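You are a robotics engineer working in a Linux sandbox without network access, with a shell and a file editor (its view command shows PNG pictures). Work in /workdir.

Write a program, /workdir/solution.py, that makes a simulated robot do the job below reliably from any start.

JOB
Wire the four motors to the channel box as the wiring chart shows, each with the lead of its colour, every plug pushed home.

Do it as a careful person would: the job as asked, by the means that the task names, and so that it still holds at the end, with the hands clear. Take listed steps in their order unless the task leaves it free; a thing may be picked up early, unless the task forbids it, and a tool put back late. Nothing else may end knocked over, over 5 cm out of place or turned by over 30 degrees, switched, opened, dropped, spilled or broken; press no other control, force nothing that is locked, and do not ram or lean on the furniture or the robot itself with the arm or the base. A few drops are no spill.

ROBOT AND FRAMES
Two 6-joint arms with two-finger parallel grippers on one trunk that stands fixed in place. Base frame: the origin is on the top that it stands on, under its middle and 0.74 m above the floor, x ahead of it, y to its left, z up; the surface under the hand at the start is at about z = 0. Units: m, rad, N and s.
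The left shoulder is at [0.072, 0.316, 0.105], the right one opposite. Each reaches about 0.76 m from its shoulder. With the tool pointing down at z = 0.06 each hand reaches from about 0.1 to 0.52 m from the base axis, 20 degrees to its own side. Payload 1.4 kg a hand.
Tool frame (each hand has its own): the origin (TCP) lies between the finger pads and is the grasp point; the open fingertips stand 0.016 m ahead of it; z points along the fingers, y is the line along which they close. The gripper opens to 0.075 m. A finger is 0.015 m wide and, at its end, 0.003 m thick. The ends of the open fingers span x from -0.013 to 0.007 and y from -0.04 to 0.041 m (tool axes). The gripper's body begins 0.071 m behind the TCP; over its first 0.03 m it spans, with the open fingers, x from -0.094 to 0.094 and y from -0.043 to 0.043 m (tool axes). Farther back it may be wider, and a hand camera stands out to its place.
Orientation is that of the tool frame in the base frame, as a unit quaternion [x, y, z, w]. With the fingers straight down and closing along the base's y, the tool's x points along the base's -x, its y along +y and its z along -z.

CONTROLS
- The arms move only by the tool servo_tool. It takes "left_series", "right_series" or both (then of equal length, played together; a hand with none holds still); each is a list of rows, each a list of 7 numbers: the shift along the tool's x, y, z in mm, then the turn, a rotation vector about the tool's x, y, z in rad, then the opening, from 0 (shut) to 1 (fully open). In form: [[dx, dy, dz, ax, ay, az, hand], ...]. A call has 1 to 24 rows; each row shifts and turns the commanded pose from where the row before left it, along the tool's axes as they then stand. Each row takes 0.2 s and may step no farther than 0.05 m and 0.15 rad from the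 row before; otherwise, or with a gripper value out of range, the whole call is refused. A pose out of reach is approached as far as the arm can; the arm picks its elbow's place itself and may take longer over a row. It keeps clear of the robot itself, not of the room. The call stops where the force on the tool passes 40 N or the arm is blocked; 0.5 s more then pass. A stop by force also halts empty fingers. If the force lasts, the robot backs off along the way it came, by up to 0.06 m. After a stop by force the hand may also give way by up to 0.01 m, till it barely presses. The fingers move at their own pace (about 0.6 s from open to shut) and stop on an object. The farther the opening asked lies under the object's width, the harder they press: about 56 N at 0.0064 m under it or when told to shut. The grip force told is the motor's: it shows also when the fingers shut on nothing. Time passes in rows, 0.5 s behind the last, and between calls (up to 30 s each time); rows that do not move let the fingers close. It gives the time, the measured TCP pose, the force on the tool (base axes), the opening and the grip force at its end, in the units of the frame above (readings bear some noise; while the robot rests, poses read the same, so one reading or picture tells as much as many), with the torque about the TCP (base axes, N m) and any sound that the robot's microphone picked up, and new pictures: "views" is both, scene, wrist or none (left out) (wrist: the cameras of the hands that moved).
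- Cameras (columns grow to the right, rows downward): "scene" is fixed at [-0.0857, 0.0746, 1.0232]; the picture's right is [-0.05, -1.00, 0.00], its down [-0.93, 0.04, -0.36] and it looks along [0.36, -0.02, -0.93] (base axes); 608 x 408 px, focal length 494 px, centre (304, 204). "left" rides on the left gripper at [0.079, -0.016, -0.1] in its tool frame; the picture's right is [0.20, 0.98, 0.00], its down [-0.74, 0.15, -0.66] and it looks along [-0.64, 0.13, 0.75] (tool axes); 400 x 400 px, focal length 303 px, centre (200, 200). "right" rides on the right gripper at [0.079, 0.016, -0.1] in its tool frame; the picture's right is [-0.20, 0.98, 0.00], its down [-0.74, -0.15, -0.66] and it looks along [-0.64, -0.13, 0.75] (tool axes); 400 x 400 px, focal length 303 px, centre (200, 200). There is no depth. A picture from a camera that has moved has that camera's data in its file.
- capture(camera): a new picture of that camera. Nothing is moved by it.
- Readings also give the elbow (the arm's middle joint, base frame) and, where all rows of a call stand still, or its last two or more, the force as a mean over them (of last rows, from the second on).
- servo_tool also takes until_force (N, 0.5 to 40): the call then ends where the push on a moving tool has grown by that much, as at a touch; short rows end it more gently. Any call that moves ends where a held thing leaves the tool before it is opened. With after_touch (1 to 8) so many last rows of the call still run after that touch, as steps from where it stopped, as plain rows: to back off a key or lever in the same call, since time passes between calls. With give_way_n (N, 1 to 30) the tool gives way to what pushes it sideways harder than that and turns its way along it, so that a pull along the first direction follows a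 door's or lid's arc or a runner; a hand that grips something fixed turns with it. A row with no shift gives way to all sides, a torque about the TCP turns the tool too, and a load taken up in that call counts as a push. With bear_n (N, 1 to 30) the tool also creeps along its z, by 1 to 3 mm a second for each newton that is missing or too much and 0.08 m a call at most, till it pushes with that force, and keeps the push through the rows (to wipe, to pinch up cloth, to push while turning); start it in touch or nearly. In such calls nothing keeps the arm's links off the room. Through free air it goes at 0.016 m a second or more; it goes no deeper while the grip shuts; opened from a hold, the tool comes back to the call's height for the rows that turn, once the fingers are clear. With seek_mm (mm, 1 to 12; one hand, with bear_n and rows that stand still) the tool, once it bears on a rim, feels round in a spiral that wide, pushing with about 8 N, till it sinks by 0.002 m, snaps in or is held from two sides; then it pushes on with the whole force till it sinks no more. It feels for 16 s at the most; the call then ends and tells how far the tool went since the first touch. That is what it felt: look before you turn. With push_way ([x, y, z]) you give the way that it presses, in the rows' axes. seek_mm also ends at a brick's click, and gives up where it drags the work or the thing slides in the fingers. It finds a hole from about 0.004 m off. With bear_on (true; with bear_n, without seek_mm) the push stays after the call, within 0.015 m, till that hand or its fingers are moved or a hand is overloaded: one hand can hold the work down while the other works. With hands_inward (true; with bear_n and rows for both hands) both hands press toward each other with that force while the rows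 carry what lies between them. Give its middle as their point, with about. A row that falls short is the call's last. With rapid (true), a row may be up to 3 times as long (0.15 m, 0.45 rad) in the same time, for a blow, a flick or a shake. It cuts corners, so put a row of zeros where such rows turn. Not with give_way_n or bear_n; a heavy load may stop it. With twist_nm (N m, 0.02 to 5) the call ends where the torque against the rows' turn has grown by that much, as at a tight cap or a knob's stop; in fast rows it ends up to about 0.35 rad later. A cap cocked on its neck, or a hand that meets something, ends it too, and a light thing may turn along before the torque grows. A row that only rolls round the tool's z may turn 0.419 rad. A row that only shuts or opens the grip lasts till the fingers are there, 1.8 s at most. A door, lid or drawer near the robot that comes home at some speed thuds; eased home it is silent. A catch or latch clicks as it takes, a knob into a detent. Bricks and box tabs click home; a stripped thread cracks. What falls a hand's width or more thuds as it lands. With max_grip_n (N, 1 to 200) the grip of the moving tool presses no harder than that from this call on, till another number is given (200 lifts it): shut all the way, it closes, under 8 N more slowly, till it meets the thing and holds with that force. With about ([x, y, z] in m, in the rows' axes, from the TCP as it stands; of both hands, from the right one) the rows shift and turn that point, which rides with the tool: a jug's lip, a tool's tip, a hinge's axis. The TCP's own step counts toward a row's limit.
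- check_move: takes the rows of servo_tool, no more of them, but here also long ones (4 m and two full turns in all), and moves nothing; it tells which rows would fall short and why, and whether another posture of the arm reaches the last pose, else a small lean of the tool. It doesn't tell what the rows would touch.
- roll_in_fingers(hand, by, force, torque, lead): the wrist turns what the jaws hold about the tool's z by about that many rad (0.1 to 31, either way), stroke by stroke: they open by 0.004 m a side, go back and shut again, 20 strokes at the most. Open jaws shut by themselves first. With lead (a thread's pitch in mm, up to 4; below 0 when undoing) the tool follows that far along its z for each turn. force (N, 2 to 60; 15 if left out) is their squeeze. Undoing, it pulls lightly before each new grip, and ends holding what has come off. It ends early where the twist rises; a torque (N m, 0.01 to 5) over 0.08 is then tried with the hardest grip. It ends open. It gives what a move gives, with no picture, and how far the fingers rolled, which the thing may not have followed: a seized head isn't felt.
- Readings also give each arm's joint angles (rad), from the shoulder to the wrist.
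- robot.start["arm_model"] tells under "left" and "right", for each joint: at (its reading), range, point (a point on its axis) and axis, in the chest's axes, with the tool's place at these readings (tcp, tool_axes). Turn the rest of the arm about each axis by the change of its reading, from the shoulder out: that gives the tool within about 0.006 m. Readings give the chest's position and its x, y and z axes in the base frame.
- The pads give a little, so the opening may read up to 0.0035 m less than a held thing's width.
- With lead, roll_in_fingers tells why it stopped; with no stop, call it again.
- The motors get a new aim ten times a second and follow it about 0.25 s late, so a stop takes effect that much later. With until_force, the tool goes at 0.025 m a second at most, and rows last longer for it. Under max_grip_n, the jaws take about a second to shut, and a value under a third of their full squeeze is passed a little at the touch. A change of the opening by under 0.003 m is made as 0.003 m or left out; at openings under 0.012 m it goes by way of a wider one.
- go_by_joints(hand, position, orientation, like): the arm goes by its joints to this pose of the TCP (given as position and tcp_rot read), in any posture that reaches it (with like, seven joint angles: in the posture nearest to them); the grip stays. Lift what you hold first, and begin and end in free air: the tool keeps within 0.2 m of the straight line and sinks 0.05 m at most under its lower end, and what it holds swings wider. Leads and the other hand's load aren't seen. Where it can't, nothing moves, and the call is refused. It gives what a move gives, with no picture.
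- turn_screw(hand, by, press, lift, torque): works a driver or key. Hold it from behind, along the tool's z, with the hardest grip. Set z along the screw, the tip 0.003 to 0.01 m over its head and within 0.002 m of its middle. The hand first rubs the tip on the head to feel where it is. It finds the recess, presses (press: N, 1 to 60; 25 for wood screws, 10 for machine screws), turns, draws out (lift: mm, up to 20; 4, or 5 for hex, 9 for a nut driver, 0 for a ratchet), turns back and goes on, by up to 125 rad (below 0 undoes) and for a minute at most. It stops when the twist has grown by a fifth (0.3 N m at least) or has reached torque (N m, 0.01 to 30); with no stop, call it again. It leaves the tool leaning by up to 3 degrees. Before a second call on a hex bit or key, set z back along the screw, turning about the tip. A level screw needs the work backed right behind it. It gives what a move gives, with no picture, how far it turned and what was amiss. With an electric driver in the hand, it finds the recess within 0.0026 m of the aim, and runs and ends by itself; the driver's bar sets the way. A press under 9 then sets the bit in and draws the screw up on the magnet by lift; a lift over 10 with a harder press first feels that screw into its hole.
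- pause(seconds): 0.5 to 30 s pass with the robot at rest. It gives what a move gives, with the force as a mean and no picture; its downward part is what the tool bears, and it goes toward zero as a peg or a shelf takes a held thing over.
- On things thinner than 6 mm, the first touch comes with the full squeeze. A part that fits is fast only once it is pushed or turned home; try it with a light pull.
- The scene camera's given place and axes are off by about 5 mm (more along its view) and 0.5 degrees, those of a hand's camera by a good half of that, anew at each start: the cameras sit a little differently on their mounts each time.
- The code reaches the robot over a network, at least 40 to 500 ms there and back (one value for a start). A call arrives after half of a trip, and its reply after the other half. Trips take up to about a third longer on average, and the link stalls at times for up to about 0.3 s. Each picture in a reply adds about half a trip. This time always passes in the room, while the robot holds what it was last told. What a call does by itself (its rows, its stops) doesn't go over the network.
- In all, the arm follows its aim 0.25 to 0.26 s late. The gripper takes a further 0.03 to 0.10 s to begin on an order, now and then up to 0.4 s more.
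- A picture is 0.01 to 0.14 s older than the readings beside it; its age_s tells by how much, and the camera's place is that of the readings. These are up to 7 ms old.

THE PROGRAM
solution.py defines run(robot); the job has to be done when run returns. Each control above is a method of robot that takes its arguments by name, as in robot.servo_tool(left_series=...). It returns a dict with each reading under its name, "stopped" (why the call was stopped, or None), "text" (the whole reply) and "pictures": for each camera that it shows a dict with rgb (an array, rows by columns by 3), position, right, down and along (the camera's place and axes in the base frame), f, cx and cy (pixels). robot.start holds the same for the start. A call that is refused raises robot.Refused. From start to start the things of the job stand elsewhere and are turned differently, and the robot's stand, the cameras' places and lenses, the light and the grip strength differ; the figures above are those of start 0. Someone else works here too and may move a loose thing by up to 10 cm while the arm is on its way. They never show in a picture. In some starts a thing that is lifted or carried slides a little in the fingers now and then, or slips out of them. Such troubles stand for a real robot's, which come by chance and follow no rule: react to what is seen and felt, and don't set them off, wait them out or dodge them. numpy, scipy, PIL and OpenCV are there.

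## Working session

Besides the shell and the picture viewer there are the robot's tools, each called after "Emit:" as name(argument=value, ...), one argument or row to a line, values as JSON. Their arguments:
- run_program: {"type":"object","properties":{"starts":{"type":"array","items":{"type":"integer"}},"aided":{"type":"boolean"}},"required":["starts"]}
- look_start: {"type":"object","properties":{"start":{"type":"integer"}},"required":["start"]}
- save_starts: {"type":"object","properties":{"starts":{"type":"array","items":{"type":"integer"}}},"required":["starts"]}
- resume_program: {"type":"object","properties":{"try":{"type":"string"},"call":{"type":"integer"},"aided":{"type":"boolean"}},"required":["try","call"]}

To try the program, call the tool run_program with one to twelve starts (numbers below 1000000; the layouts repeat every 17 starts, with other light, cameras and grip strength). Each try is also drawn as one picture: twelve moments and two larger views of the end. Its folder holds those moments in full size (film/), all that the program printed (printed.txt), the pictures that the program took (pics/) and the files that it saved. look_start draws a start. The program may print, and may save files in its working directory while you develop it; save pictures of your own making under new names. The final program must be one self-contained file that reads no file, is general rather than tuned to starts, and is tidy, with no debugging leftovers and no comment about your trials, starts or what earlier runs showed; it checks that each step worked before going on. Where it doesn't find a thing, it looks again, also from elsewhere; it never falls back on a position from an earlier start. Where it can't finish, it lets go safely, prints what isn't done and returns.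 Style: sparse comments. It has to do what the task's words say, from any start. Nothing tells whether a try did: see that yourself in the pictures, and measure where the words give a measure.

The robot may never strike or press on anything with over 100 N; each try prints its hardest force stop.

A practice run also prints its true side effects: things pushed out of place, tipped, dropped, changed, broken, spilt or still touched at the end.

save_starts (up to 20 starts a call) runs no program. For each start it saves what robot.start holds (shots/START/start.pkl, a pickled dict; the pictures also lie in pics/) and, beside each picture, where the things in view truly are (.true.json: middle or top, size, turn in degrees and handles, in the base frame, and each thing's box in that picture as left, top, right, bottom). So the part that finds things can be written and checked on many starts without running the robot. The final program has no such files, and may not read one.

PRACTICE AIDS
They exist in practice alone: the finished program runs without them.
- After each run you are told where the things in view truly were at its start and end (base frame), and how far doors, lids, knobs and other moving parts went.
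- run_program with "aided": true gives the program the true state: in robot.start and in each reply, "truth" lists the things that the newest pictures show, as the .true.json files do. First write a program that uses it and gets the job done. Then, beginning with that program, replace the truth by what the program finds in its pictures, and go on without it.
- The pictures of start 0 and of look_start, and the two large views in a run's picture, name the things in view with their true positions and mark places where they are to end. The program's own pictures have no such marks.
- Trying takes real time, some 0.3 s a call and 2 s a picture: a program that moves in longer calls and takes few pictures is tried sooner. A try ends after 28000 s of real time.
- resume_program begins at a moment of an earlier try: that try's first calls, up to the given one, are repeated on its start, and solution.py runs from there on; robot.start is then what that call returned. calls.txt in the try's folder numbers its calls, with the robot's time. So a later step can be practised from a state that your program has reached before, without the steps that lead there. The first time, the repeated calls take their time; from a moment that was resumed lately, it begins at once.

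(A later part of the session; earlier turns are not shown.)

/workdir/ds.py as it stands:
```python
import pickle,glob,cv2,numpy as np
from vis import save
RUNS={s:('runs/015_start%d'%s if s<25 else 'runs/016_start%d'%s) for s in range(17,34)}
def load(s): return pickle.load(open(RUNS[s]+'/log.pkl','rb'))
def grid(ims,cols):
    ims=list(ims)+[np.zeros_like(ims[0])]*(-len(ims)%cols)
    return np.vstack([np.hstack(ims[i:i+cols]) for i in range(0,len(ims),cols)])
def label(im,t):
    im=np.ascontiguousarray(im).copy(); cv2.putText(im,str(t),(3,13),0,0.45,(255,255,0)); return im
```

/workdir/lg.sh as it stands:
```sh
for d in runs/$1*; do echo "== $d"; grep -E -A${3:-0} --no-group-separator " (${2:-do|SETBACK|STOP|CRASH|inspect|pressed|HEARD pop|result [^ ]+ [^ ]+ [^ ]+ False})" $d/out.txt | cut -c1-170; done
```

Emit:
run_program(
  starts=[44,45,46,47,48,49,50,56],
)

```text
start 44: the program ran to its end; ended at 1303 s after 635 calls; force stops 0; side effects: none; picture: runs/028_start44/film.png
truly, at the start (base frame, m): blue lead middle [0.225, 0.346, 0.01]; blue plug middle [0.197, 0.452, 0.006], turned 27.0 degrees; blue plug middle [0.236, 0.457, 0.006], turned 15.0 degrees; red lead middle [0.273, 0.012, 0.01]; red plug middle [0.259, 0.12, 0.006], turned 19.0 degrees; red plug middle [0.299, 0.12, 0.006], turned 9.0 degrees; green lead middle [0.308, 0.296, 0.01]; green plug middle [0.296, 0.405, 0.006], turned 18.0 degrees; green plug middle [0.336, 0.403, 0.006], turned 5.0 degrees; black lead middle [0.269, -0.068, 0.01]; black plug middle [0.238, 0.038, 0.006], turned 29.0 degrees; black plug middle [0.278, 0.043, 0.006], turned 0.0 degrees; motor test rig middle [0.439, 0.174, 0.045], turned -91.0 degrees; teal club t-shirt middle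 [0.319, -0.381, 0.032], its own corners (two of the hem, then the upper outer ends) [[0.315, -0.302, 0.001], [0.323, -0.374, 0.001], [0.221, -0.43, 0.001], [0.396, -0.326, 0.001]], the middle of its top edge [0.297, -0.465, 0.005], 20% lying open; wiring chart middle [0.608, 0.184, 0.133], turned -87.0 degrees
truly, at the end (base frame, m): blue lead middle [0.284, 0.27, 0.021]; blue plug middle [0.391, 0.302, 0.028], turned 28.0 degrees; blue plug middle [0.393, 0.233, 0.028], turned -74.0 degrees; red lead middle [0.308, 0.08, 0.016]; red plug middle [0.395, 0.192, 0.028], turned 68.0 degrees; red plug middle [0.402, -0.032, 0.027], turned -62.0 degrees; green lead middle [0.299, 0.262, 0.018]; green plug middle [0.388, 0.377, 0.028], turned 28.0 degrees; green plug middle [0.396, 0.152, 0.028], turned 3.0 degrees; black lead middle [0.312, 0.111, 0.026]; black plug middle [0.393, 0.213, 0.038], turned -27.0 degrees; black plug middle [0.4, 0.042, 0.028], turned -88.0 degrees; teal club t-shirt middle [0.322, -0.383, 0.031], its own corners (two of the hem, then the upper outer ends) [[0.315, -0.302, 0.001], [0.323, -0.374, 0.001], [0.221, -0.43, 0.001], [0.396, -0.326, 0.001]], the middle of its top edge [0.297, -0.465, 0.005], 20% lying open; motor test rig middle [0.451, 0.174, 0.045], turned -88.0 degrees; wiring chart middle [0.608, 0.184, 0.133], turned -87.0 degrees
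Setback: the red plug is not where it was.
Setback: no loose plug was found within reach.
Setback: the black plug is not where it was.
Setback: the black plug is not where it was.
Setback: no loose plug was found within reach.
Setback: the black plug is not where it was.
Setback: the black plug is not where it was.
Setback: no loose plug was found within reach.
Not done: no plug is in 4.

start 45: the program ran to its end; ended at 1509 s after 660 calls; force stops 0; side effects: none; picture: runs/028_start45/film.png
truly, at the start (base frame, m): blue lead middle [0.217, 0.351, 0.01]; blue plug middle [0.201, 0.46, 0.006], turned 20.0 degrees; blue plug middle [0.241, 0.46, 0.006], turned 8.0 degrees; red lead middle [0.286, -0.038, 0.01]; red plug middle [0.261, 0.069, 0.006], turned 25.0 degrees; red plug middle [0.3, 0.072, 0.006], turned 13.0 degrees; green lead middle [0.281, 0.36, 0.01]; green plug middle [0.284, 0.47, 0.006], turned 10.0 degrees; green plug middle [0.324, 0.463, 0.006], turned -2.0 degrees; black lead middle [0.207, -0.015, 0.01]; black plug middle [0.188, 0.093, 0.006], turned 22.0 degrees; black plug middle [0.228, 0.094, 0.006], turned 9.0 degrees; teal club t-shirt middle [0.319, -0.381, 0.032], its own corners (two of the hem, then the upper outer ends) [[0.315, -0.302, 0.001], [0.323, -0.374, 0.001], [0.221, -0.43, 0.001], [0.396, -0.326, 0.001]], the middle of its top edge [0.297, -0.465, 0.005], 20% lying open; motor test rig middle [0.434, 0.134, 0.045], turned -91.0 degrees
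truly, at the end (base frame, m): blue lead middle [0.273, 0.235, 0.025]; blue plug middle [0.382, 0.265, 0.028], turned 130.0 degrees; blue plug middle [0.38, 0.195, 0.028], turned 66.0 degrees; red lead middle [0.331, 0.023, 0.024]; red plug middle [0.377, 0.154, 0.028], turned 85.0 degrees; red plug middle [0.374, -0.07, 0.028], turned -37.0 degrees; green lead middle [0.288, 0.227, 0.019]; green plug middle [0.378, 0.115, 0.028], turned 140.0 degrees; green plug middle [0.383, 0.34, 0.028], turned 90.0 degrees; black lead middle [0.281, -0.01, 0.026]; black plug middle [0.376, 0.005, 0.028], turned 71.0 degrees; black plug middle [0.368, -0.017, 0.014], turned 104.0 degrees; teal club t-shirt middle [0.324, -0.383, 0.031], its own corners (two of the hem, then the upper outer ends) [[0.319, -0.302, 0.001], [0.323, -0.374, 0.001], [0.221, -0.43, 0.001], [0.397, -0.327, 0.001]], the middle of its top edge [0.296, -0.465, 0.005], 20% lying open; motor test rig middle [0.435, 0.134, 0.045], turned -91.0 degrees; wiring chart middle [0.595, 0.232, 0.133], turned -90.0 degrees
Setback: a cord holds the black plug back.
Setback: the black plug is not where it was.
Setback: the black plug is not where it was.
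Setback: the black plug is not where it was.
Setback: no loose plug was found within reach.
Setback: the black plug is not where it was.
Setback: the black plug is not where it was.
Setback: the black plug is not where it was.
Setback: the black plug is not where it was.
Setback: the black plug is not where it was.
Setback: the black plug is not where it was.
Setback: the black plug is not where it was.
Setback: no free way was found.
Setback: the black plug is not where it was.
Setback: the black plug is not where it was.
Setback: the black plug is not where it was.
Setback: no loose plug was found within reach.
Setback: no loose plug was found within reach.
Not done: no plug is in 4.

start 46: the program ran to its end; ended at 827 s after 401 calls; force stops 0; side effects: none; picture: runs/028_start46/film.png
truly, at the start (base frame, m): blue lead middle [0.215, 0.259, 0.01]; blue plug middle [0.2, 0.367, 0.006], turned 20.0 degrees; blue plug middle [0.24, 0.367, 0.006], turned 8.0 degrees; red lead middle [0.303, -0.124, 0.01]; red plug middle [0.254, -0.027, 0.006], turned 39.0 degrees; red plug middle [0.292, -0.014, 0.006], turned 27.0 degrees; green lead middle [0.292, 0.307, 0.01]; green plug middle [0.276, 0.415, 0.006], turned 20.0 degrees; green plug middle [0.316, 0.415, 0.006], turned 8.0 degrees; black lead middle [0.24, -0.028, 0.01]; black plug middle [0.243, 0.081, 0.006], turned 10.0 degrees; black plug middle [0.282, 0.074, 0.006], turned -3.0 degrees; teal club t-shirt middle [0.319, -0.431, 0.032], its own corners (two of the hem, then the upper outer ends) [[0.315, -0.352, 0.001], [0.323, -0.424, 0.001], [0.221, -0.48, 0.001], [0.396, -0.376, 0.001]], the middle of its top edge [0.297, -0.515, 0.005], 20% lying open; motor test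 rig middle [0.445, 0.1, 0.045], turned -90.0 degrees; wiring chart middle [0.605, 0.101, 0.133], turned -91.0 degrees
truly, at the end (base frame, m): blue lead middle [0.284, 0.192, 0.03]; blue plug middle [0.39, 0.16, 0.028], turned 56.0 degrees; blue plug middle [0.39, 0.23, 0.028], turned 90.0 degrees; red lead middle [0.297, 0.005, 0.017]; red plug middle [0.39, 0.12, 0.028], turned 71.0 degrees; red plug middle [0.39, -0.105, 0.028], turned 70.0 degrees; green lead middle [0.297, 0.192, 0.018]; green plug middle [0.39, 0.305, 0.028], turned 147.0 degrees; green plug middle [0.39, 0.08, 0.028], turned 88.0 degrees; black lead middle [0.289, 0.008, 0.016]; black plug middle [0.39, 0.04, 0.028], turned -90.0 degrees; black plug middle [0.39, -0.03, 0.028], turned -27.0 degrees; teal club t-shirt middle [0.319, -0.431, 0.032], its own corners (two of the hem, then the upper outer ends) [[0.315, -0.352, 0.001], [0.323, -0.424, 0.001], [0.221, -0.48, 0.001], [0.396, -0.376, 0.001]], the middle of its top edge [0.297, -0.515, 0.005], 20% lying open; motor test rig middle [0.446, 0.1, 0.045], turned -90.0 degrees
Setback: a cord holds the red plug back.
Setback: the fingers could not be set around the blue plug.
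All eight plugs are home.

start 47: the program ran to its end; ended at 646 s after 301 calls; force stops 0; side effects: none; picture: runs/028_start47/film.png
truly, at the start (base frame, m): blue lead middle [0.209, 0.293, 0.01]; blue plug middle [0.235, 0.401, 0.006], turned 7.0 degrees; red lead middle [0.275, -0.039, 0.01]; red plug middle [0.259, 0.07, 0.006], turned 20.0 degrees; red plug middle [0.299, 0.07, 0.006], turned 8.0 degrees; green lead middle [0.292, 0.286, 0.01]; green plug middle [0.266, 0.392, 0.006], turned 25.0 degrees; green plug middle [0.306, 0.396, 0.006], turned 13.0 degrees; black lead middle [0.182, -0.07, 0.01]; black plug middle [0.183, 0.04, 0.006], turned 11.0 degrees; black plug middle [0.223, 0.034, 0.006], turned -1.0 degrees; teal club t-shirt middle [0.319, -0.431, 0.032], its own corners (two of the hem, then the upper outer ends) [[0.315, -0.352, 0.001], [0.323, -0.424, 0.001], [0.221, -0.48, 0.001], [0.396, -0.376, 0.001]], the middle of its top edge [0.297, -0.515, 0.005], 20% lying open; motor test rig middle [0.445, 0.1, 0.045], turned -90.0 degrees; wiring chart middle [0.607, 0.119, 0.133], turned -90.0 degrees
truly, at the end (base frame, m): blue lead middle [0.283, 0.197, 0.021]; blue plug middle [0.391, 0.23, 0.028], turned 74.0 degrees; blue plug middle [0.391, 0.16, 0.028], turned -18.0 degrees; red lead middle [0.297, 0.008, 0.016]; red plug middle [0.39, 0.12, 0.028], turned -42.0 degrees; red plug middle [0.39, -0.105, 0.028], turned -80.0 degrees; green lead middle [0.298, 0.191, 0.019]; green plug middle [0.391, 0.305, 0.028], turned 148.0 degrees; green plug middle [0.39, 0.08, 0.028], turned 43.0 degrees; black lead middle [0.282, 0.004, 0.02]; black plug middle [0.39, 0.04, 0.028], turned -39.0 degrees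; black plug middle [0.39, -0.03, 0.028], turned 18.0 degrees; teal club t-shirt middle [0.319, -0.431, 0.032], its own corners (two of the hem, then the upper outer ends) [[0.315, -0.352, 0.001], [0.323, -0.424, 0.001], [0.221, -0.48, 0.001], [0.396, -0.376, 0.001]], the middle of its top edge [0.297, -0.515, 0.005], 20% lying open; motor test rig middle [0.446, 0.1, 0.045], turned -90.0 degrees
All eight plugs are home.

start 48: the program ran to its end; ended at 651 s after 358 calls; force stops 0; side effects: none; picture: runs/028_start48/film.png
truly, at the start (base frame, m): blue lead middle [0.212, 0.291, 0.01]; blue plug middle [0.236, 0.399, 0.006], turned 8.0 degrees; red lead middle [0.278, -0.039, 0.005]; red plug middle [0.259, 0.07, 0.006], turned 19.0 degrees; red plug middle [0.299, 0.07, 0.006], turned 7.0 degrees; green lead middle [0.289, 0.24, 0.01]; green plug middle [0.274, 0.348, 0.006], turned 20.0 degrees; green plug middle [0.314, 0.348, 0.006], turned 7.0 degrees; black lead middle [0.256, -0.123, 0.01]; black plug middle [0.186, -0.038, 0.006], turned 51.0 degrees; black plug middle [0.221, -0.018, 0.006], turned 53.0 degrees; teal club t-shirt middle [0.319, -0.431, 0.032], its own corners (two of the hem, then the upper outer ends) [[0.315, -0.352, 0.001], [0.323, -0.424, 0.001], [0.221, -0.48, 0.001], [0.396, -0.376, 0.001]], the middle of its top edge [0.297, -0.515, 0.005], 20% lying open; motor test rig middle [0.442, 0.053, 0.045], turned -91.0 degrees; wiring chart middle [0.6, 0.1, 0.133], turned -90.0 degrees
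truly, at the end (base frame, m): blue lead middle [0.28, 0.155, 0.021]; blue plug middle [0.388, 0.183, 0.028], turned 109.0 degrees; blue plug middle [0.387, 0.114, 0.028], turned 73.0 degrees; red lead middle [0.312, -0.051, 0.017]; red plug middle [0.387, 0.073, 0.028], turned 64.0 degrees; red plug middle [0.383, -0.151, 0.028], turned 64.0 degrees; green lead middle [0.294, 0.147, 0.017]; green plug middle [0.389, 0.258, 0.028], turned -91.0 degrees; green plug middle [0.386, 0.034, 0.028], turned -83.0 degrees; black lead middle [0.286, -0.055, 0.02]; black plug middle [0.384, -0.076, 0.028], turned 38.0 degrees; black plug middle [0.385, -0.006, 0.028], turned -24.0 degrees; teal club t-shirt middle [0.319, -0.431, 0.032], its own corners (two of the hem, then the upper outer ends) [[0.315, -0.352, 0.001], [0.323, -0.424, 0.001], [0.221, -0.48, 0.001], [0.396, -0.376, 0.001]], the middle of its top edge [0.297, -0.515, 0.005], 20% lying open; motor test rig middle [0.442, 0.053, 0.045], turned -91.0 degrees
Setback: the black plug is not where it was.
Setback: the black plug is not where it was.
Setback: the black plug is not where it was.
All eight plugs are home.

start 49: the program ran to its end; ended at 1410 s after 617 calls; force stops 0; side effects: none; picture: runs/028_start49/film.png
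truly, at the start (base frame, m): blue lead middle [0.167, 0.251, 0.01]; blue plug middle [0.191, 0.36, 0.006], turned 8.0 degrees; red lead middle [0.225, -0.089, 0.01]; red plug middle [0.209, 0.02, 0.006], turned 20.0 degrees; red plug middle [0.249, 0.02, 0.006], turned 8.0 degrees; green lead middle [0.26, 0.214, 0.01]; green plug middle [0.239, 0.321, 0.006], turned 23.0 degrees; green plug middle [0.279, 0.323, 0.006], turned 10.0 degrees; black lead middle [0.15, -0.103, 0.01]; black plug middle [0.139, 0.006, 0.006], turned 18.0 degrees; black plug middle [0.179, 0.004, 0.006], turned 5.0 degrees; motor test rig middle [0.386, 0.064, 0.045], turned -89.0 degrees; teal club t-shirt middle [0.269, -0.481, 0.032], its own corners (two of the hem, then the upper outer ends) [[0.265, -0.402, 0.001], [0.273, -0.474, 0.001], [0.171, -0.53, 0.001], [0.346, -0.426, 0.001]], the middle of its top edge [0.247, -0.565, 0.005], 20% lying open; wiring chart middle [0.557, 0.027, 0.133], turned -92.0 degrees
truly, at the end (base frame, m): blue lead middle [0.312, 0.178, 0.016]; blue plug middle [0.329, 0.193, 0.028], turned -89.0 degrees; blue plug middle [0.33, 0.123, 0.028], turned 87.0 degrees; red lead middle [0.239, -0.03, 0.016]; red plug middle [0.331, 0.083, 0.028], turned 38.0 degrees; red plug middle [0.334, -0.142, 0.028], turned -43.0 degrees; green lead middle [0.241, 0.153, 0.013]; green plug middle [0.328, 0.268, 0.028], turned -127.0 degrees; green plug middle [0.331, 0.043, 0.028], turned -84.0 degrees; black lead middle [0.23, -0.039, 0.023]; black plug middle [0.333, -0.067, 0.028], turned 4.0 degrees; black plug middle [0.332, 0.003, 0.028], turned 74.0 degrees; teal club t-shirt middle [0.269, -0.481, 0.032], its own corners (two of the hem, then the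 upper outer ends) [[0.265, -0.402, 0.001], [0.273, -0.474, 0.001], [0.171, -0.53, 0.001], [0.346, -0.426, 0.001]], the middle of its top edge [0.247, -0.565, 0.005], 20% lying open; motor test rig middle [0.387, 0.064, 0.045], turned -89.0 degrees; wiring chart middle [0.557, 0.027, 0.133], turned -92.0 degrees
Setback: a cord holds the red plug back.
Setback: the green plug is not where it was.
Setback: the green plug is not where it was.
Setback: the blue plug lies out of this hand's reach.
Setback: the arm was stopped.
Setback: the fingers did not close on the cord.
Setback: the fingers did not close on the cord.
All eight plugs are home.

start 50: the program ran to its end; ended at 535 s after 302 calls; force stops 0; side effects: none; picture: runs/028_start50/film.png
truly, at the start (base frame, m): blue lead middle [0.217, 0.351, 0.01]; blue plug middle [0.202, 0.46, 0.006], turned 20.0 degrees; blue plug middle [0.241, 0.46, 0.006], turned 8.0 degrees; red lead middle [0.275, 0.011, 0.01]; red plug middle [0.259, 0.12, 0.006], turned 20.0 degrees; red plug middle [0.299, 0.12, 0.006], turned 8.0 degrees; green lead middle [0.33, 0.33, 0.01]; green plug middle [0.3, 0.435, 0.006], turned 28.0 degrees; green plug middle [0.34, 0.441, 0.006], turned 16.0 degrees; black lead middle [0.155, 0.004, 0.01]; black plug middle [0.182, 0.11, 0.006], turned -2.0 degrees; black plug middle [0.219, 0.095, 0.006], turned -15.0 degrees; teal club t-shirt middle [0.319, -0.381, 0.032], its own corners (two of the hem, then the upper outer ends) [[0.315, -0.302, 0.001], [0.323, -0.374, 0.001], [0.221, -0.43, 0.001], [0.396, -0.326, 0.001]], the middle of its top edge [0.297, -0.465, 0.005], 20% lying open; motor test rig middle [0.435, 0.146, 0.045], turned -90.0 degrees
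truly, at the end (base frame, m): blue lead middle [0.273, 0.244, 0.021]; blue plug middle [0.381, 0.276, 0.028], turned -143.0 degrees; blue plug middle [0.381, 0.206, 0.028], turned 74.0 degrees; red lead middle [0.287, 0.054, 0.016]; red plug middle [0.381, 0.166, 0.028], turned -42.0 degrees; red plug middle [0.38, -0.059, 0.028], turned 40.0 degrees; green lead middle [0.288, 0.238, 0.019]; green plug middle [0.382, 0.351, 0.028], turned 131.0 degrees; green plug middle [0.381, 0.126, 0.028], turned 82.0 degrees; black lead middle [0.272, 0.049, 0.02]; black plug middle [0.38, 0.086, 0.028], turned 39.0 degrees; black plug middle [0.38, 0.016, 0.028], turned 17.0 degrees; teal club t-shirt middle [0.319, -0.381, 0.032], its own corners (two of the hem, then the upper outer ends) [[0.315, -0.302, 0.001], [0.323, -0.374, 0.001], [0.221, -0.43, 0.001], [0.396, -0.326, 0.001]], the middle of its top edge [0.297, -0.465, 0.005], 20% lying open; motor test rig middle [0.437, 0.146, 0.045], turned -90.0 degrees
All eight plugs are home.

start 56: the program ran to its end; ended at 1065 s after 503 calls; force stops 1, the hardest at 40 N; side effects: none; picture: runs/028_start56/film.png
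truly, at the start (base frame, m): blue lead middle [0.159, 0.289, 0.01]; blue plug middle [0.148, 0.398, 0.006], turned 18.0 degrees; blue plug middle [0.188, 0.396, 0.006], turned 5.0 degrees; red lead middle [0.228, -0.039, 0.005]; red plug middle [0.209, 0.07, 0.006], turned 20.0 degrees; red plug middle [0.249, 0.07, 0.006], turned 9.0 degrees; green lead middle [0.283, 0.279, 0.01]; black lead middle [0.199, -0.123, 0.009]; black plug middle [0.136, -0.033, 0.006], turned 46.0 degrees; black plug middle [0.173, -0.016, 0.006], turned 50.0 degrees; motor test rig middle [0.388, 0.134, 0.045], turned -89.0 degrees; wiring chart middle [0.55, 0.142, 0.133], turned -90.0 degrees; teal club t-shirt middle [0.269, -0.431, 0.032], its own corners (two of the hem, then the upper outer ends) [[0.265, -0.352, 0.001], [0.273, -0.424, 0.001], [0.171, -0.48, 0.001], [0.346, -0.376, 0.001]], the middle of its top edge [0.247, -0.515, 0.005], 20% lying open
truly, at the end (base frame, m): blue lead middle [0.225, 0.215, 0.019]; blue plug middle [0.331, 0.263, 0.028], turned 84.0 degrees; blue plug middle [0.332, 0.193, 0.028], turned 12.0 degrees; red lead middle [0.242, 0.041, 0.014]; red plug middle [0.333, 0.153, 0.028], turned -49.0 degrees; red plug middle [0.335, -0.072, 0.028], turned 45.0 degrees; green lead middle [0.239, 0.223, 0.019]; green plug middle [0.331, 0.338, 0.028], turned 86.0 degrees; green plug middle [0.333, 0.113, 0.028], turned -63.0 degrees; black lead middle [0.228, 0.022, 0.02]; black plug middle [0.334, 0.073, 0.028], turned 99.0 degrees; black plug middle [0.334, 0.003, 0.028], turned 0.0 degrees; teal club t-shirt middle [0.269, -0.431, 0.032], its own corners (two of the hem, then the upper outer ends) [[0.265, -0.352, 0.001], [0.273, -0.424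, 0.001], [0.171, -0.48, 0.001], [0.346, -0.376, 0.001]], the middle of its top edge [0.247, -0.515, 0.005], 20% lying open; motor test rig middle [0.389, 0.134, 0.045], turned -89.0 degrees; wiring chart middle [0.55, 0.142, 0.133], turned -90.0 degrees
Setback: the arm was stopped on its way.
Setback: the black plug did not go into socket RIGHT.
Setback: the arm was stopped.
Setback: the arm was stopped.
All eight plugs are home.
```

```bash
cd /workdir && sh lg.sh 028_start44 | head -40; sh lg.sh 028_start45 | head -24
```

```text
== runs/028_start44
24 54 do red WINCH right [281.7 117.7] 90.16
53 107 do red 2 right [241.8 91.5] 72.45 0 to [276.6 90.9] -1.024
70 140 do red 2 left [280.5 93.0] 27.01
113 220 do black RIGHT right [250.4 49.2] 75.59
151 287 do black 4 right [230.7 70.4] 75.89
185 351 HEARD pop
187 354 do green 3 left [317.6 401.0] 87.5
229 430 inspect {'2'} set()
231 436 do blue 1 left [218.9 455.5] 95.68
261 491 do blue LEFT left [180.8 450.7] 89.68
291 546 do green FAN left [279.9 393.5] 70.36
328 615 do red 2 left [347.5 111.6] -39.24
340 638 SETBACK the red plug is not where it was
343 648 do red 2 left [348.5 112.0] -38.23
371 696 HEARD pop
396 735 result 2 [0.000 0.000] False held [2.8 0.0 -0.3] [0.000 0.397 0.000]
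417 769 result 2 [0.000 0.000] False held [2.8 0.0 -0.3] [0.000 0.397 0.000]
457 844 inspect {'4'} {'WINCH'}
476 876 pressed red
511 970 SETBACK no loose plug was found within reach
548 1069 do black 4 right [248.7 -337.9] 32.19
550 1076 SETBACK the black plug is not where it was
554 1085 do black 4 left [359.7 186.9] 24.67
557 1094 SETBACK the black plug is not where it was
588 1178 SETBACK no loose plug was found within reach
595 1196 do black 4 left [363.2 185.3] 27.08
598 1205 SETBACK the black plug is not where it was
601 1214 do black 4 right [363.6 184.7] 24.57
603 1219 SETBACK the black plug is not where it was
634 1299 SETBACK no loose plug was found within reach
== runs/028_start45
24 54 do red WINCH right [307.4 73.4] 95.66
57 114 do red 2 left [270.1 62.9] 64.06
91 180 do black RIGHT right [204.6 98.9] 126.8
111 218 SETBACK a cord holds the black plug back
120 235 do black RIGHT right [253.4 88.5] 103.3
154 299 do green 3 left [282.9 472.0] 80.46
187 358 do blue 1 left [239.1 461.5] 90.44
219 416 do green FAN left [320.6 414.7] 78.03
249 468 do blue LEFT left [198.6 461.7] 94.08
286 537 do black 4 left [371.7 15.6] -2.477
289 548 SETBACK the black plug is not where it was
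292 557 do black 4 right [371.9 16.5] -0.7643
296 567 SETBACK the black plug is not where it was
298 572 do black 4 left [386.9 28.2] 15.93
301 582 SETBACK the black plug is not where it was
335 676 SETBACK no loose plug was found within reach
342 694 do black 4 left [371.4 17.0] -8.836
345 705 SETBACK the black plug is not where it was
356 736 do black 4 left [355.6 13.8] 11.98
359 745 SETBACK the black plug is not where it was
379 798 do black 4 left [214.8 -48.1] -159.9
382 808 SETBACK the black plug is not where it was
388 828 do black 4 right [361.4 19.9] 16.58
```

View /workdir/runs/028_start44/film.png

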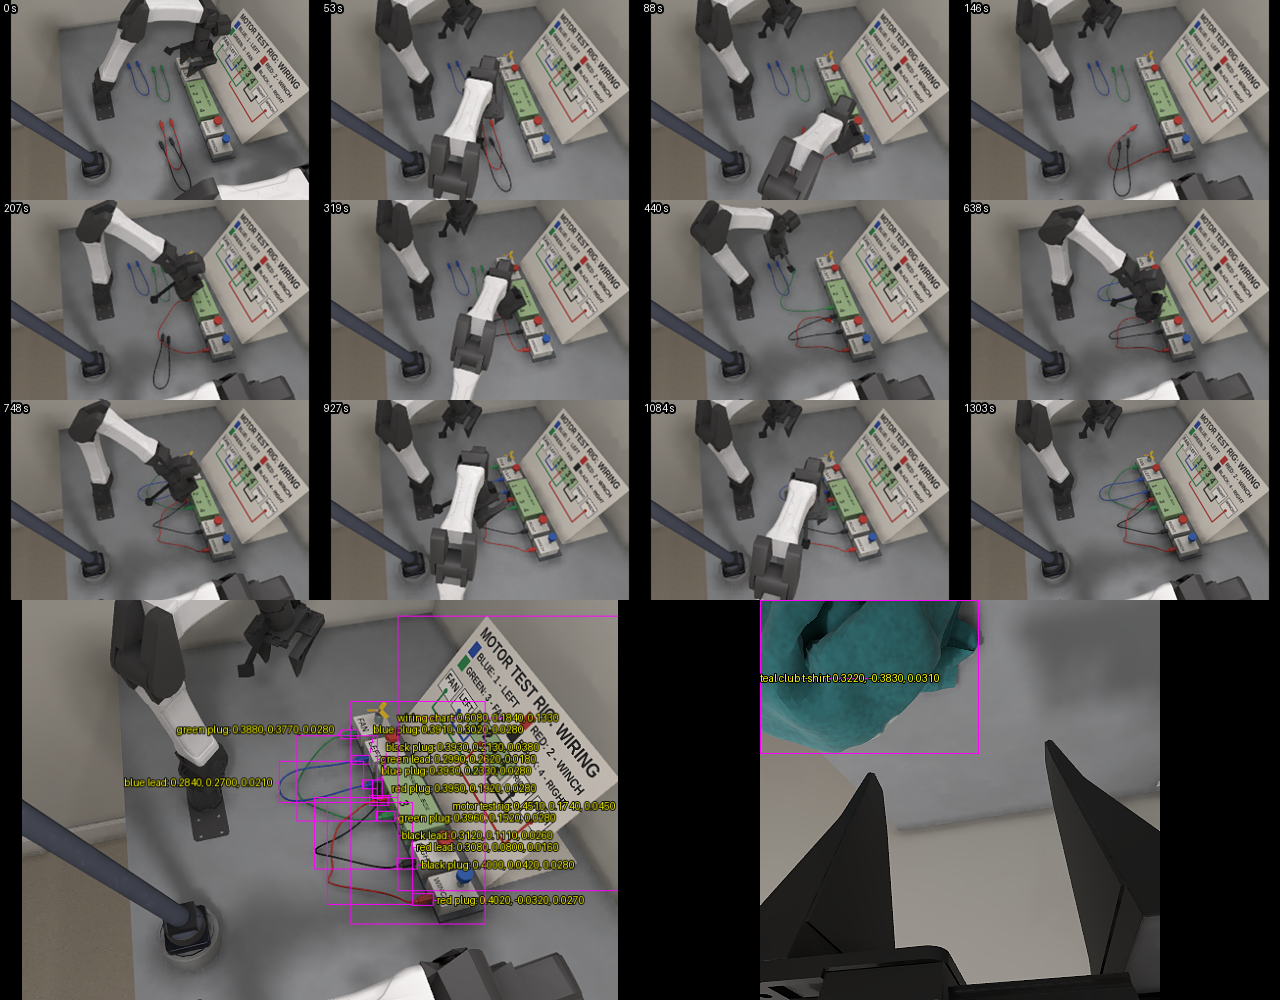

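```bash
cd /workdir && awk '$1>=113 && $1<=187' runs/028_start44/out.txt | grep -v -E " (rig|slid|touch) " | cut -c1-150 | head -70; python fv.py 028_start44 "(tag in('held','aim') and 113<=call<=187) or (tag=='rig' and call in (24,53,70,113,151,187))" 5 200
```

```text
113 220 plugfit #48 share 0.80 seen 64 bloom 0.04 x [-0.8  0.3 -0. ] [-1.1 -1.4  0.9] black [230.2 62.0 5.8]
113 220 plugfit #49 share 0.92 seen 60 bloom 0.20 x [-0.2 -0.4 -0.6] [-1.2  2.5 -2.1] black [250.4 49.2 5.2]
113 220 option black RIGHT [230.2 62.0 5.8] 67.42 57.41 ['right'] 0.2791
113 220 option black 4 [230.2 62.0 5.8] 67.42 57.41 ['right'] 0.2991
113 220 option black RIGHT [250.4 49.2 5.2] 75.59 20.53 ['right'] -0.1804
113 220 option black 4 [250.4 49.2 5.2] 75.59 20.53 ['right'] -0.1604
113 220 do black RIGHT right [250.4 49.2] 75.59
115 225 plugfit #50 share 0.87 seen 76 bloom 0.14 x [ 2.6 -0.   0.5] [ 0.7  6.9 -0.7] black [251.1 51.7 6.3]
117 228 aim #51 share 0.74 seen 82 bloom 0.36 x [-2.8  0.7 -1.5] [2.5 3.6 1. ] black False [249.8 49.2 7.4]
120 232 sweep
122 236 aim #52 share 0.75 seen 69 bloom 0.36 x [ 5.7  0.4 -0.2] [-1.1  7.  -1. ] black False [250.8 54.8 8.7]
122 236 miss 3.098 [0.8 -0.7 14.1] 0.9115 -0
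129 246 aim #53 share 0.84 seen 69 bloom 0.09 x [ 2.5  0.8 -0.2] [3.2 5.9 1.7] black False [250.6 57.4 6.8]
129 246 miss 1.196 [-2.1 -0.5 1.2] -1.998 -0
130 248 gap 11.1
132 254 held #55 share 0.83 seen 29 bloom -0.09 x [-1.5 -0.2  0.5] [0.  3.2 0.2] black
136 260 held #58 share 0.78 seen 18 bloom 0.06 x [-1.  -0.1  0.1] [0.  3.9 0.2] black
136 260 line [6.3 -3.4 -1.0]
137 263 line [3.5 -0.9 -0.7]
138 265 line [3.3 -0.1 0.1]
139 267 set [-2.0 0.9 0.1]
140 269 push 4 3.405 [1.5 1.2]
141 270 push 7 5.956 [-0.6 0.1]
142 271 push 10 8.992 [-1.6 0.3]
143 273 push 13 10.76 [-2.5 0.1]
144 274 push 15 11.65 [-3.1 0.4]
145 275 HEARD snap
145 275 push 17 16.25 [-3.2 0.5]
147 278 held #61 share 0.79 seen 33 bloom -0.00 x [-0.5 -0.1  0.3] [0.  2.3 0.1] black
147 278 result RIGHT [0.000 0.000] True err black right [4.7 0.7 -1.1] [-0.325 0.404 0.547] seated [5.6 0.5 -1.1] held [0.6 -0.2 0.5] [0.0 9.1 0.2]
151 287 plugfit #64 share 0.82 seen 73 bloom 0.02 x [-2.3 -0.1  0.2] [-0.2 -0.9 -1.1] black [230.7 70.4 6.0]
151 287 option black 4 [230.7 70.4 6.0] 75.89 32.57 ['right'] 0.2771
151 287 do black 4 right [230.7 70.4] 75.89
153 291 plugfit #65 share 0.86 seen 87 bloom 0.28 x [ 0.6 -0.6  0.6] [-4.4 -1.  -0.7] black [231.4 70.9 6.4]
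155 294 aim #66 share 0.82 seen 84 bloom 0.42 x [-1.2  0.2 -0.3] [-2.5 -0.5  0.2] black False [230.9 69.8 6.7]
159 300 aim #67 share 0.82 seen 79 bloom 0.40 x [-0.6  0.5 -0.4] [0.5 0.1 0.7] black False [230.3 69.3 7.0]
159 300 miss 1.55 [1.6 0.4 1.5] -0.8342 -0
160 302 gap 12.4
162 307 held #69 share 0.89 seen 57 bloom 0.29 x [ 2.3  0.2 -0.4] [ 0.  -2.9 -0.8] black
166 314 held #72 share 0.88 seen 56 bloom 0.33 x [ 2.2  0.2 -0.5] [ 0.1 -2.5 -0.7] black
166 314 line [-0.4 4.5 -1.5]
167 317 line [8.4 1.0 3.9]
168 319 line [7.0 1.4 -1.1]
169 321 line [6.3 0.6 0.8]
170 323 line [7.7 0.5 0.4]
171 326 set [-1.8 0.4 -1.3]
172 327 push 4 2.283 [-1.2 -0.2]
173 328 push 7 5.802 [-2.2 -0.6]
174 330 push 10 8.648 [-3.3 -0.3]
175 331 push 13 10.43 [-4.4 -0.1]
176 332 push 15 11.79 [-5.0 -0.1]
177 334 push 17 12.96 [-5.9 0.1]
178 335 HEARD snap
178 335 push 18 16.88 [-5.5 0.1]
180 338 held #75 share 1.00 seen 54 bloom 0.33 x [ 1.8  0.1 -0.2] [-0.  -1.7 -0.2] black
180 338 result 4 [0.000 0.000] True err black right [1.8 0.9 -0.8] [-0.8 1.0 0.6] seated [1.3 0.5 -0.1] held [0.6 0.2 -0.8] [0.1 -2.3 -0.7]
185 351 HEARD pop
187 354 plugfit #79 share 0.99 seen 70 bloom 0.16 x [-0.2  0.9  0.1] [ 0.5 -1.7  4.7] green [317.6 401.0 5.9]
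187 354 plugfit #80 share 1.00 seen 63 bloom 0.18 x [0.9 0.4 0. ] [-5.  -2.2  2.8] green [278.3 404.0 5.8]
187 354 option green 3 [317.6 401.0 5.9] 87.5 0 ['left'] -1.271
187 354 option green FAN [317.6 401.0 5.9] 87.5 0 ['left'] -1.251
187 354 option green 3 [278.3 404.0 5.8] 86.07 0 ['left'] -1.113
187 354 option green FAN [278.3 404.0 5.8] 86.07 0 ['left'] -1.093
187 354 plugfit #81 share 0.98 seen 49 bloom 0.02 x [ 1.3 -1.2  0.4] [ 3.4 -1.7 -2.7] blue [178.2 454.2 6.2]
187 354 plugfit #82 share 1.00 seen 49 bloom 0.07 x [-0.1  0.5  0. ] [ 0.6 -1.9  1.8] blue [218.5 457.8 5.8]
187 354 option blue 1 [178.2 454.2 6.2] 95.68 0 ['left'] -0.7127
187 354 option blue LEFT [178.2 454.2 6.2] 95.68 0 ['left'] -0.6927
187 354 option blue 1 [218.5 457.8 5.8] 95.41 0 ['left'] -0.8738
187 354 option blue LEFT [218.5 457.8 5.8] 95.41 0 ['left'] -0.8538
187 354 do green 3 left [317.6 401.0] 87.5
[6, 23, 30, 47, 51, 52, 53, 55, 58, 61, 63, 66, 67, 69, 72, 75, 78]
```

View /workdir/v/a.png

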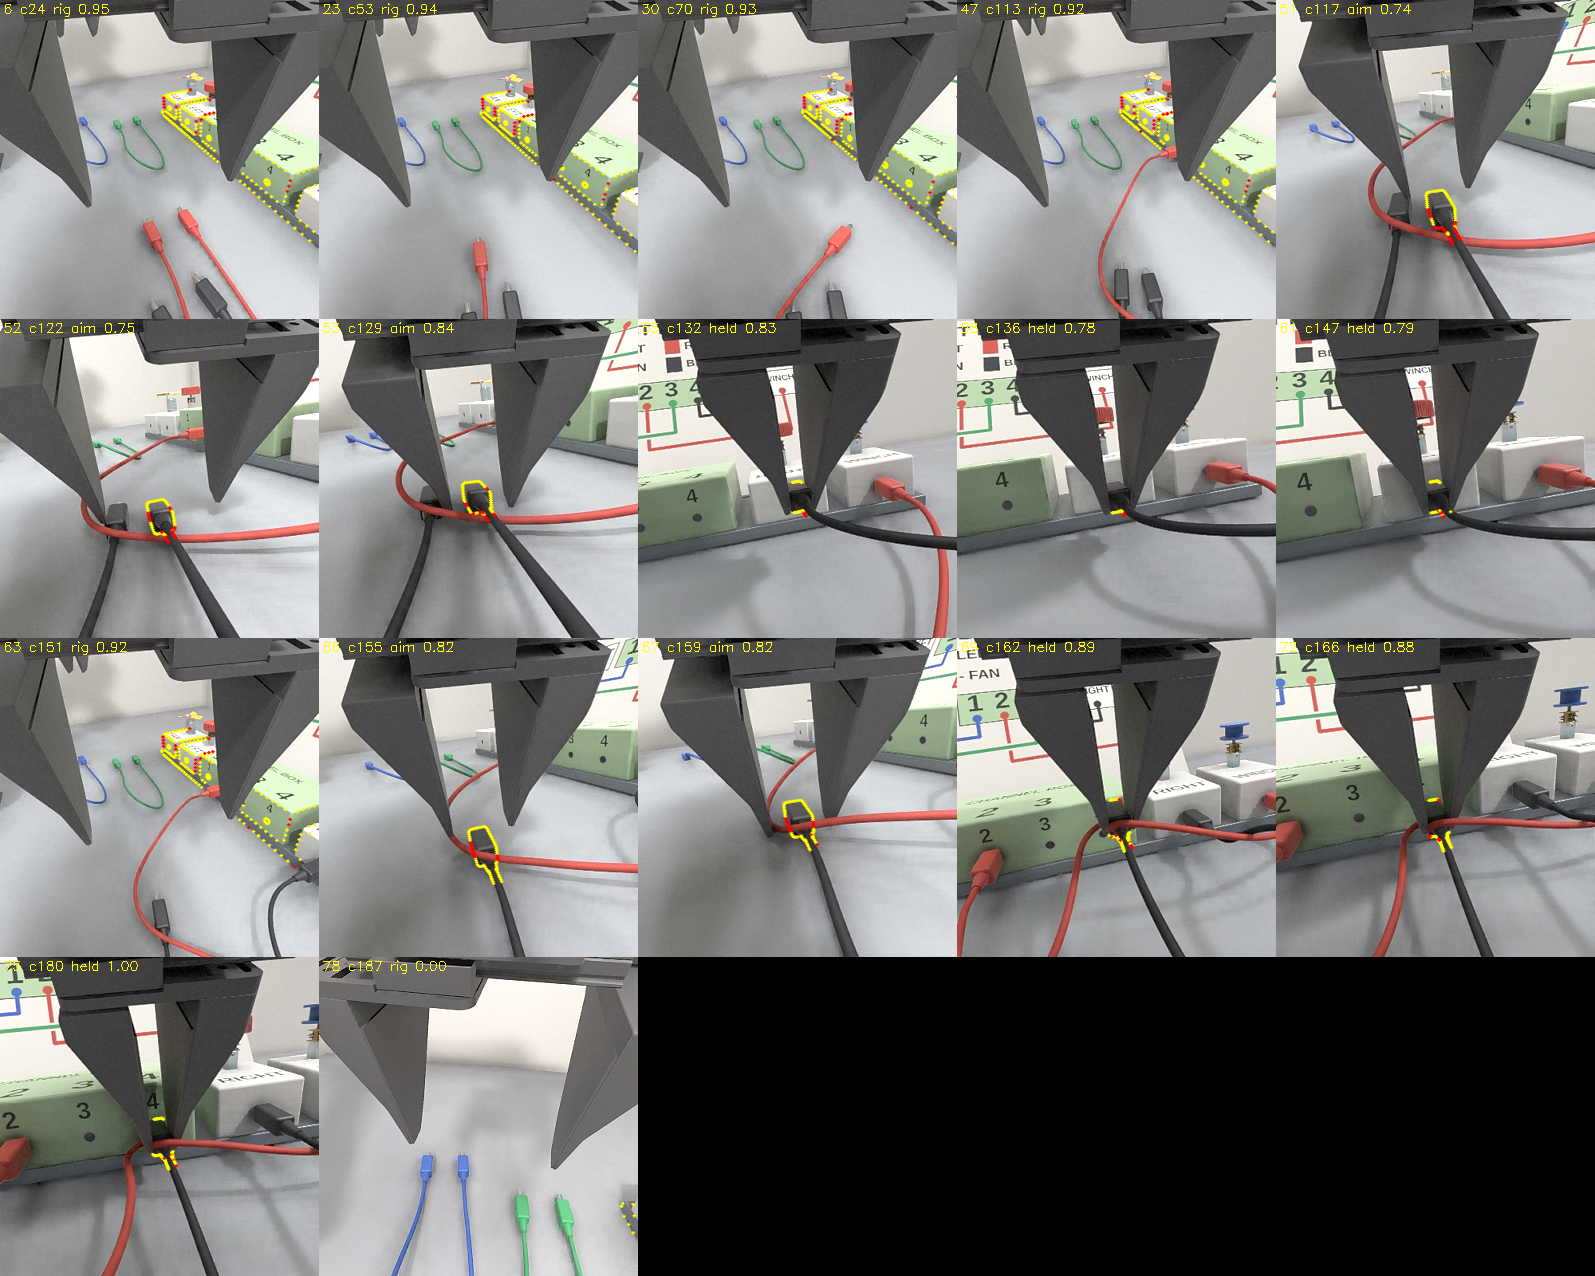

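```bash
cd /workdir && awk '/^--- 18[0-6] /,/^--- 187 /' runs/028_start44/replies.txt | grep -E "^---|position|force:|heard|LAG|gap" | cut -c1-150 | head -60; awk '$1>=328 && $1<=420' runs/028_start44/out.txt | grep -v -E " (rig|slid|touch|push) " | cut -c1-150 | head -60
```

```text
--- 180 servo_tool {'right_series': 1, 'views': 'wrist'}
left_position: [0.255, 0.4753, 0.1878]
left_force: [0.4, -1.0, -0.4]
left_mean force: [-0.53, -1.06, -0.64]
left_finger_gap: 0.0298
left_grasp_force: 0.1
right_position: [0.3635, 0.1299, 0.0502]
right_force: [-7.4, -8.8, -0.9]
right_mean force: [-6.98, -7.94, -0.7]
right_finger_gap: 0.0111
right_grasp_force: 58.2
chest position: [-0.0001, -0.0, 0.1051]
LAG 180 right q [1.02, 0.83, 0.97, 1.0, 1.99, 0.96] lag [-12.0, 21.0, -14.0, -25.0, -14.0, -10.0]
--- 181 servo_tool {'right_series': 2}
left_position: [0.255, 0.4753, 0.1878]
left_force: [-0.4, -0.8, -1.0]
left_mean force: [-0.73, -0.93, -0.63]
left_finger_gap: 0.0298
left_grasp_force: 0.1
right_position: [0.3665, 0.1277, 0.05]
right_force: [-5.1, -7.0, -0.7]
right_mean force: [-5.28, -7.5, -0.51]
right_finger_gap: 0.03
right_grasp_force: 0.1
chest position: [-0.0001, -0.0, 0.1051]
LAG 181 right q [1.01, 0.83, 0.97, 1.0, 1.99, 0.96] lag [-4.0, 20.0, -13.0, -25.0, -13.0, -9.0]
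--- 182 servo_tool {'right_series': 6}
left_position: [0.255, 0.4753, 0.1878]
left_force: [-1.2, -0.6, 0.0]
left_mean force: [-0.37, -0.85, -0.67]
left_finger_gap: 0.0298
left_grasp_force: 0.0
right_position: [0.3611, 0.1219, 0.0834]
right_force: [-9.1, -16.8, -6.7]
right_mean force: [-8.99, -16.91, -5.76]
right_finger_gap: 0.03
right_grasp_force: 0.1
chest position: [-0.0001, -0.0, 0.1051]
LAG 182 right q [1.02, 0.86, 0.78, 1.19, 1.99, 0.96] lag [-0.0, 17.0, -12.0, -22.0, -3.0, 3.0]
--- 183 servo_tool {'right_series': 17}
left_position: [0.255, 0.4752, 0.1878]
left_force: [-0.8, -0.5, -0.7]
left_mean force: [-0.67, -1.1, -0.82]
left_finger_gap: 0.0298
left_grasp_force: 0.1
right_position: [0.2602, 0.0709, 0.1282]
right_force: [9.9, 7.8, 0.1]
right_mean force: [10.98, 10.15, 0.53]
right_finger_gap: 0.0745
right_grasp_force: 0.0
chest position: [-0.0001, -0.0, 0.1051]
LAG 183 right q [1.11, 0.39, 1.36, 1.01, 1.59, -0.25] lag [33.0, -51.0, 12.0, 41.0, -103.0, 8.0]
--- 184 servo_tool {'right_series': 1, 'views': 'wrist'}
left_position: [0.255, 0.4752, 0.1878]
left_force: [-0.2, -1.8, 0.0]
left_mean force: [-0.67, -0.83, -0.92]
left_finger_gap: 0.0298
left_grasp_force: 0.1
right_position: [0.26, 0.071, 0.1282]
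right_force: [9.8, 8.4, -0.6]
328 615 plugfit #155 share 0.94 seen 52 bloom 0.03 x [-1.2  1.   0.3] [-0.1 -1.8  0. ] red [347.5 111.6 6.1]
328 615 option red 2 [347.5 111.6 6.1] -39.24 6.846 ['left'] -1.116
328 615 do red 2 left [347.5 111.6] -39.24
331 625 plugfit #156 share 0.87 seen 89 bloom -0.17 x [ 0.8 -2.9  2.2] [ 2.1 -1.6 -1.4] red [346.2 108.8 8.0]
333 628 aim #157 share 0.88 seen 84 bloom -0.28 x [ 1.8 -0.6  0.9] [1.  0.9 2.6] red False [347.1 107.2 6.9]
340 638 aim #158 share 0.56 seen 86 bloom 0.28 x [-6.  -0.  -0.4] [ 4.2 -1.5  0.7] red False [342.4 110.8 9.1]
340 638 SETBACK the red plug is not where it was
343 648 plugfit #160 share 0.92 seen 51 bloom 0.06 x [0.3 0.4 0.2] [-0.6  0.   1.4] red [348.5 112.0 6.0]
343 648 option red 2 [348.5 112.0 6.0] -38.23 5.838 ['left'] -0.1607
343 648 do red 2 left [348.5 112.0] -38.23
346 658 plugfit #161 share 0.88 seen 85 bloom -0.06 x [ 1.2 -2.3  1.6] [0.7 0.6 1. ] red [348.1 109.5 7.4]
348 661 aim #162 share 0.89 seen 85 bloom 0.08 x [-2.4 -1.  -0.5] [ 1.3 -0.9  0. ] red False [345.5 110.2 9.0]
355 671 aim #163 share 0.69 seen 78 bloom 0.36 x [-2.8 -1.9 -0.5] [2.9 0.1 0. ] red False [342.2 110.3 9.1]
355 671 miss 3.795 [9.3 2.0 4.2] -0.4215 -0
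366 688 aim #164 share 0.71 seen 73 bloom 0.32 x [ 0.4  0.7 -0.5] [1.5 1.1 0.1] red False [342.9 110.6 7.7]
366 688 miss 2.361 [6.0 1.2 3.0] 0.09645 -0
371 696 HEARD pop
374 699 aim #165 share 0.63 seen 73 bloom 0.29 x [ 2.4  0.8 -0.2] [ 1.  -1.3 -0.6] red False [345.4 109.8 7.7]
374 699 miss 2.104 [-2.8 -1.3 2.1] 0.09921 -0
375 701 gap 12.2
377 705 held #167 share 0.36 seen 55 bloom 0.26 x [ 0.8 -0.3 -0.5] [-0.1 -2.6  0.6] red
381 712 held #170 share 0.52 seen 46 bloom 0.23 x [ 0.4 -0.3 -0.6] [-0.   1.2  0.5] red
381 712 line [8.0 0.6 2.6]
382 714 line [8.0 -0.8 1.6]
383 716 line [6.7 0.6 0.1]
384 719 set [5.2 1.8 5.4]
396 735 result 2 [0.000 0.000] False held [2.8 0.0 -0.3] [0.000 0.397 0.000]
398 739 held #173 share 0.33 seen 46 bloom 0.16 x [ 0.4 -0.3 -0.5] [-0.   0.5  0.3] red
402 745 held #176 share 0.33 seen 45 bloom 0.21 x [ 0.2 -0.2 -0.4] [ 0.1 -0.   0.3] red
402 745 line [8.5 2.9 0.8]
403 748 line [5.6 0.6 0.8]
404 750 line [4.7 -0.2 0.1]
405 752 set [1.9 0.4 3.8]
417 769 result 2 [0.000 0.000] False held [2.8 0.0 -0.3] [0.000 0.397 0.000]
419 772 held #179 share 0.71 seen 45 bloom 0.39 x [-0.2 -0.3 -1. ] [-0.2  3.6  0.4] red
```

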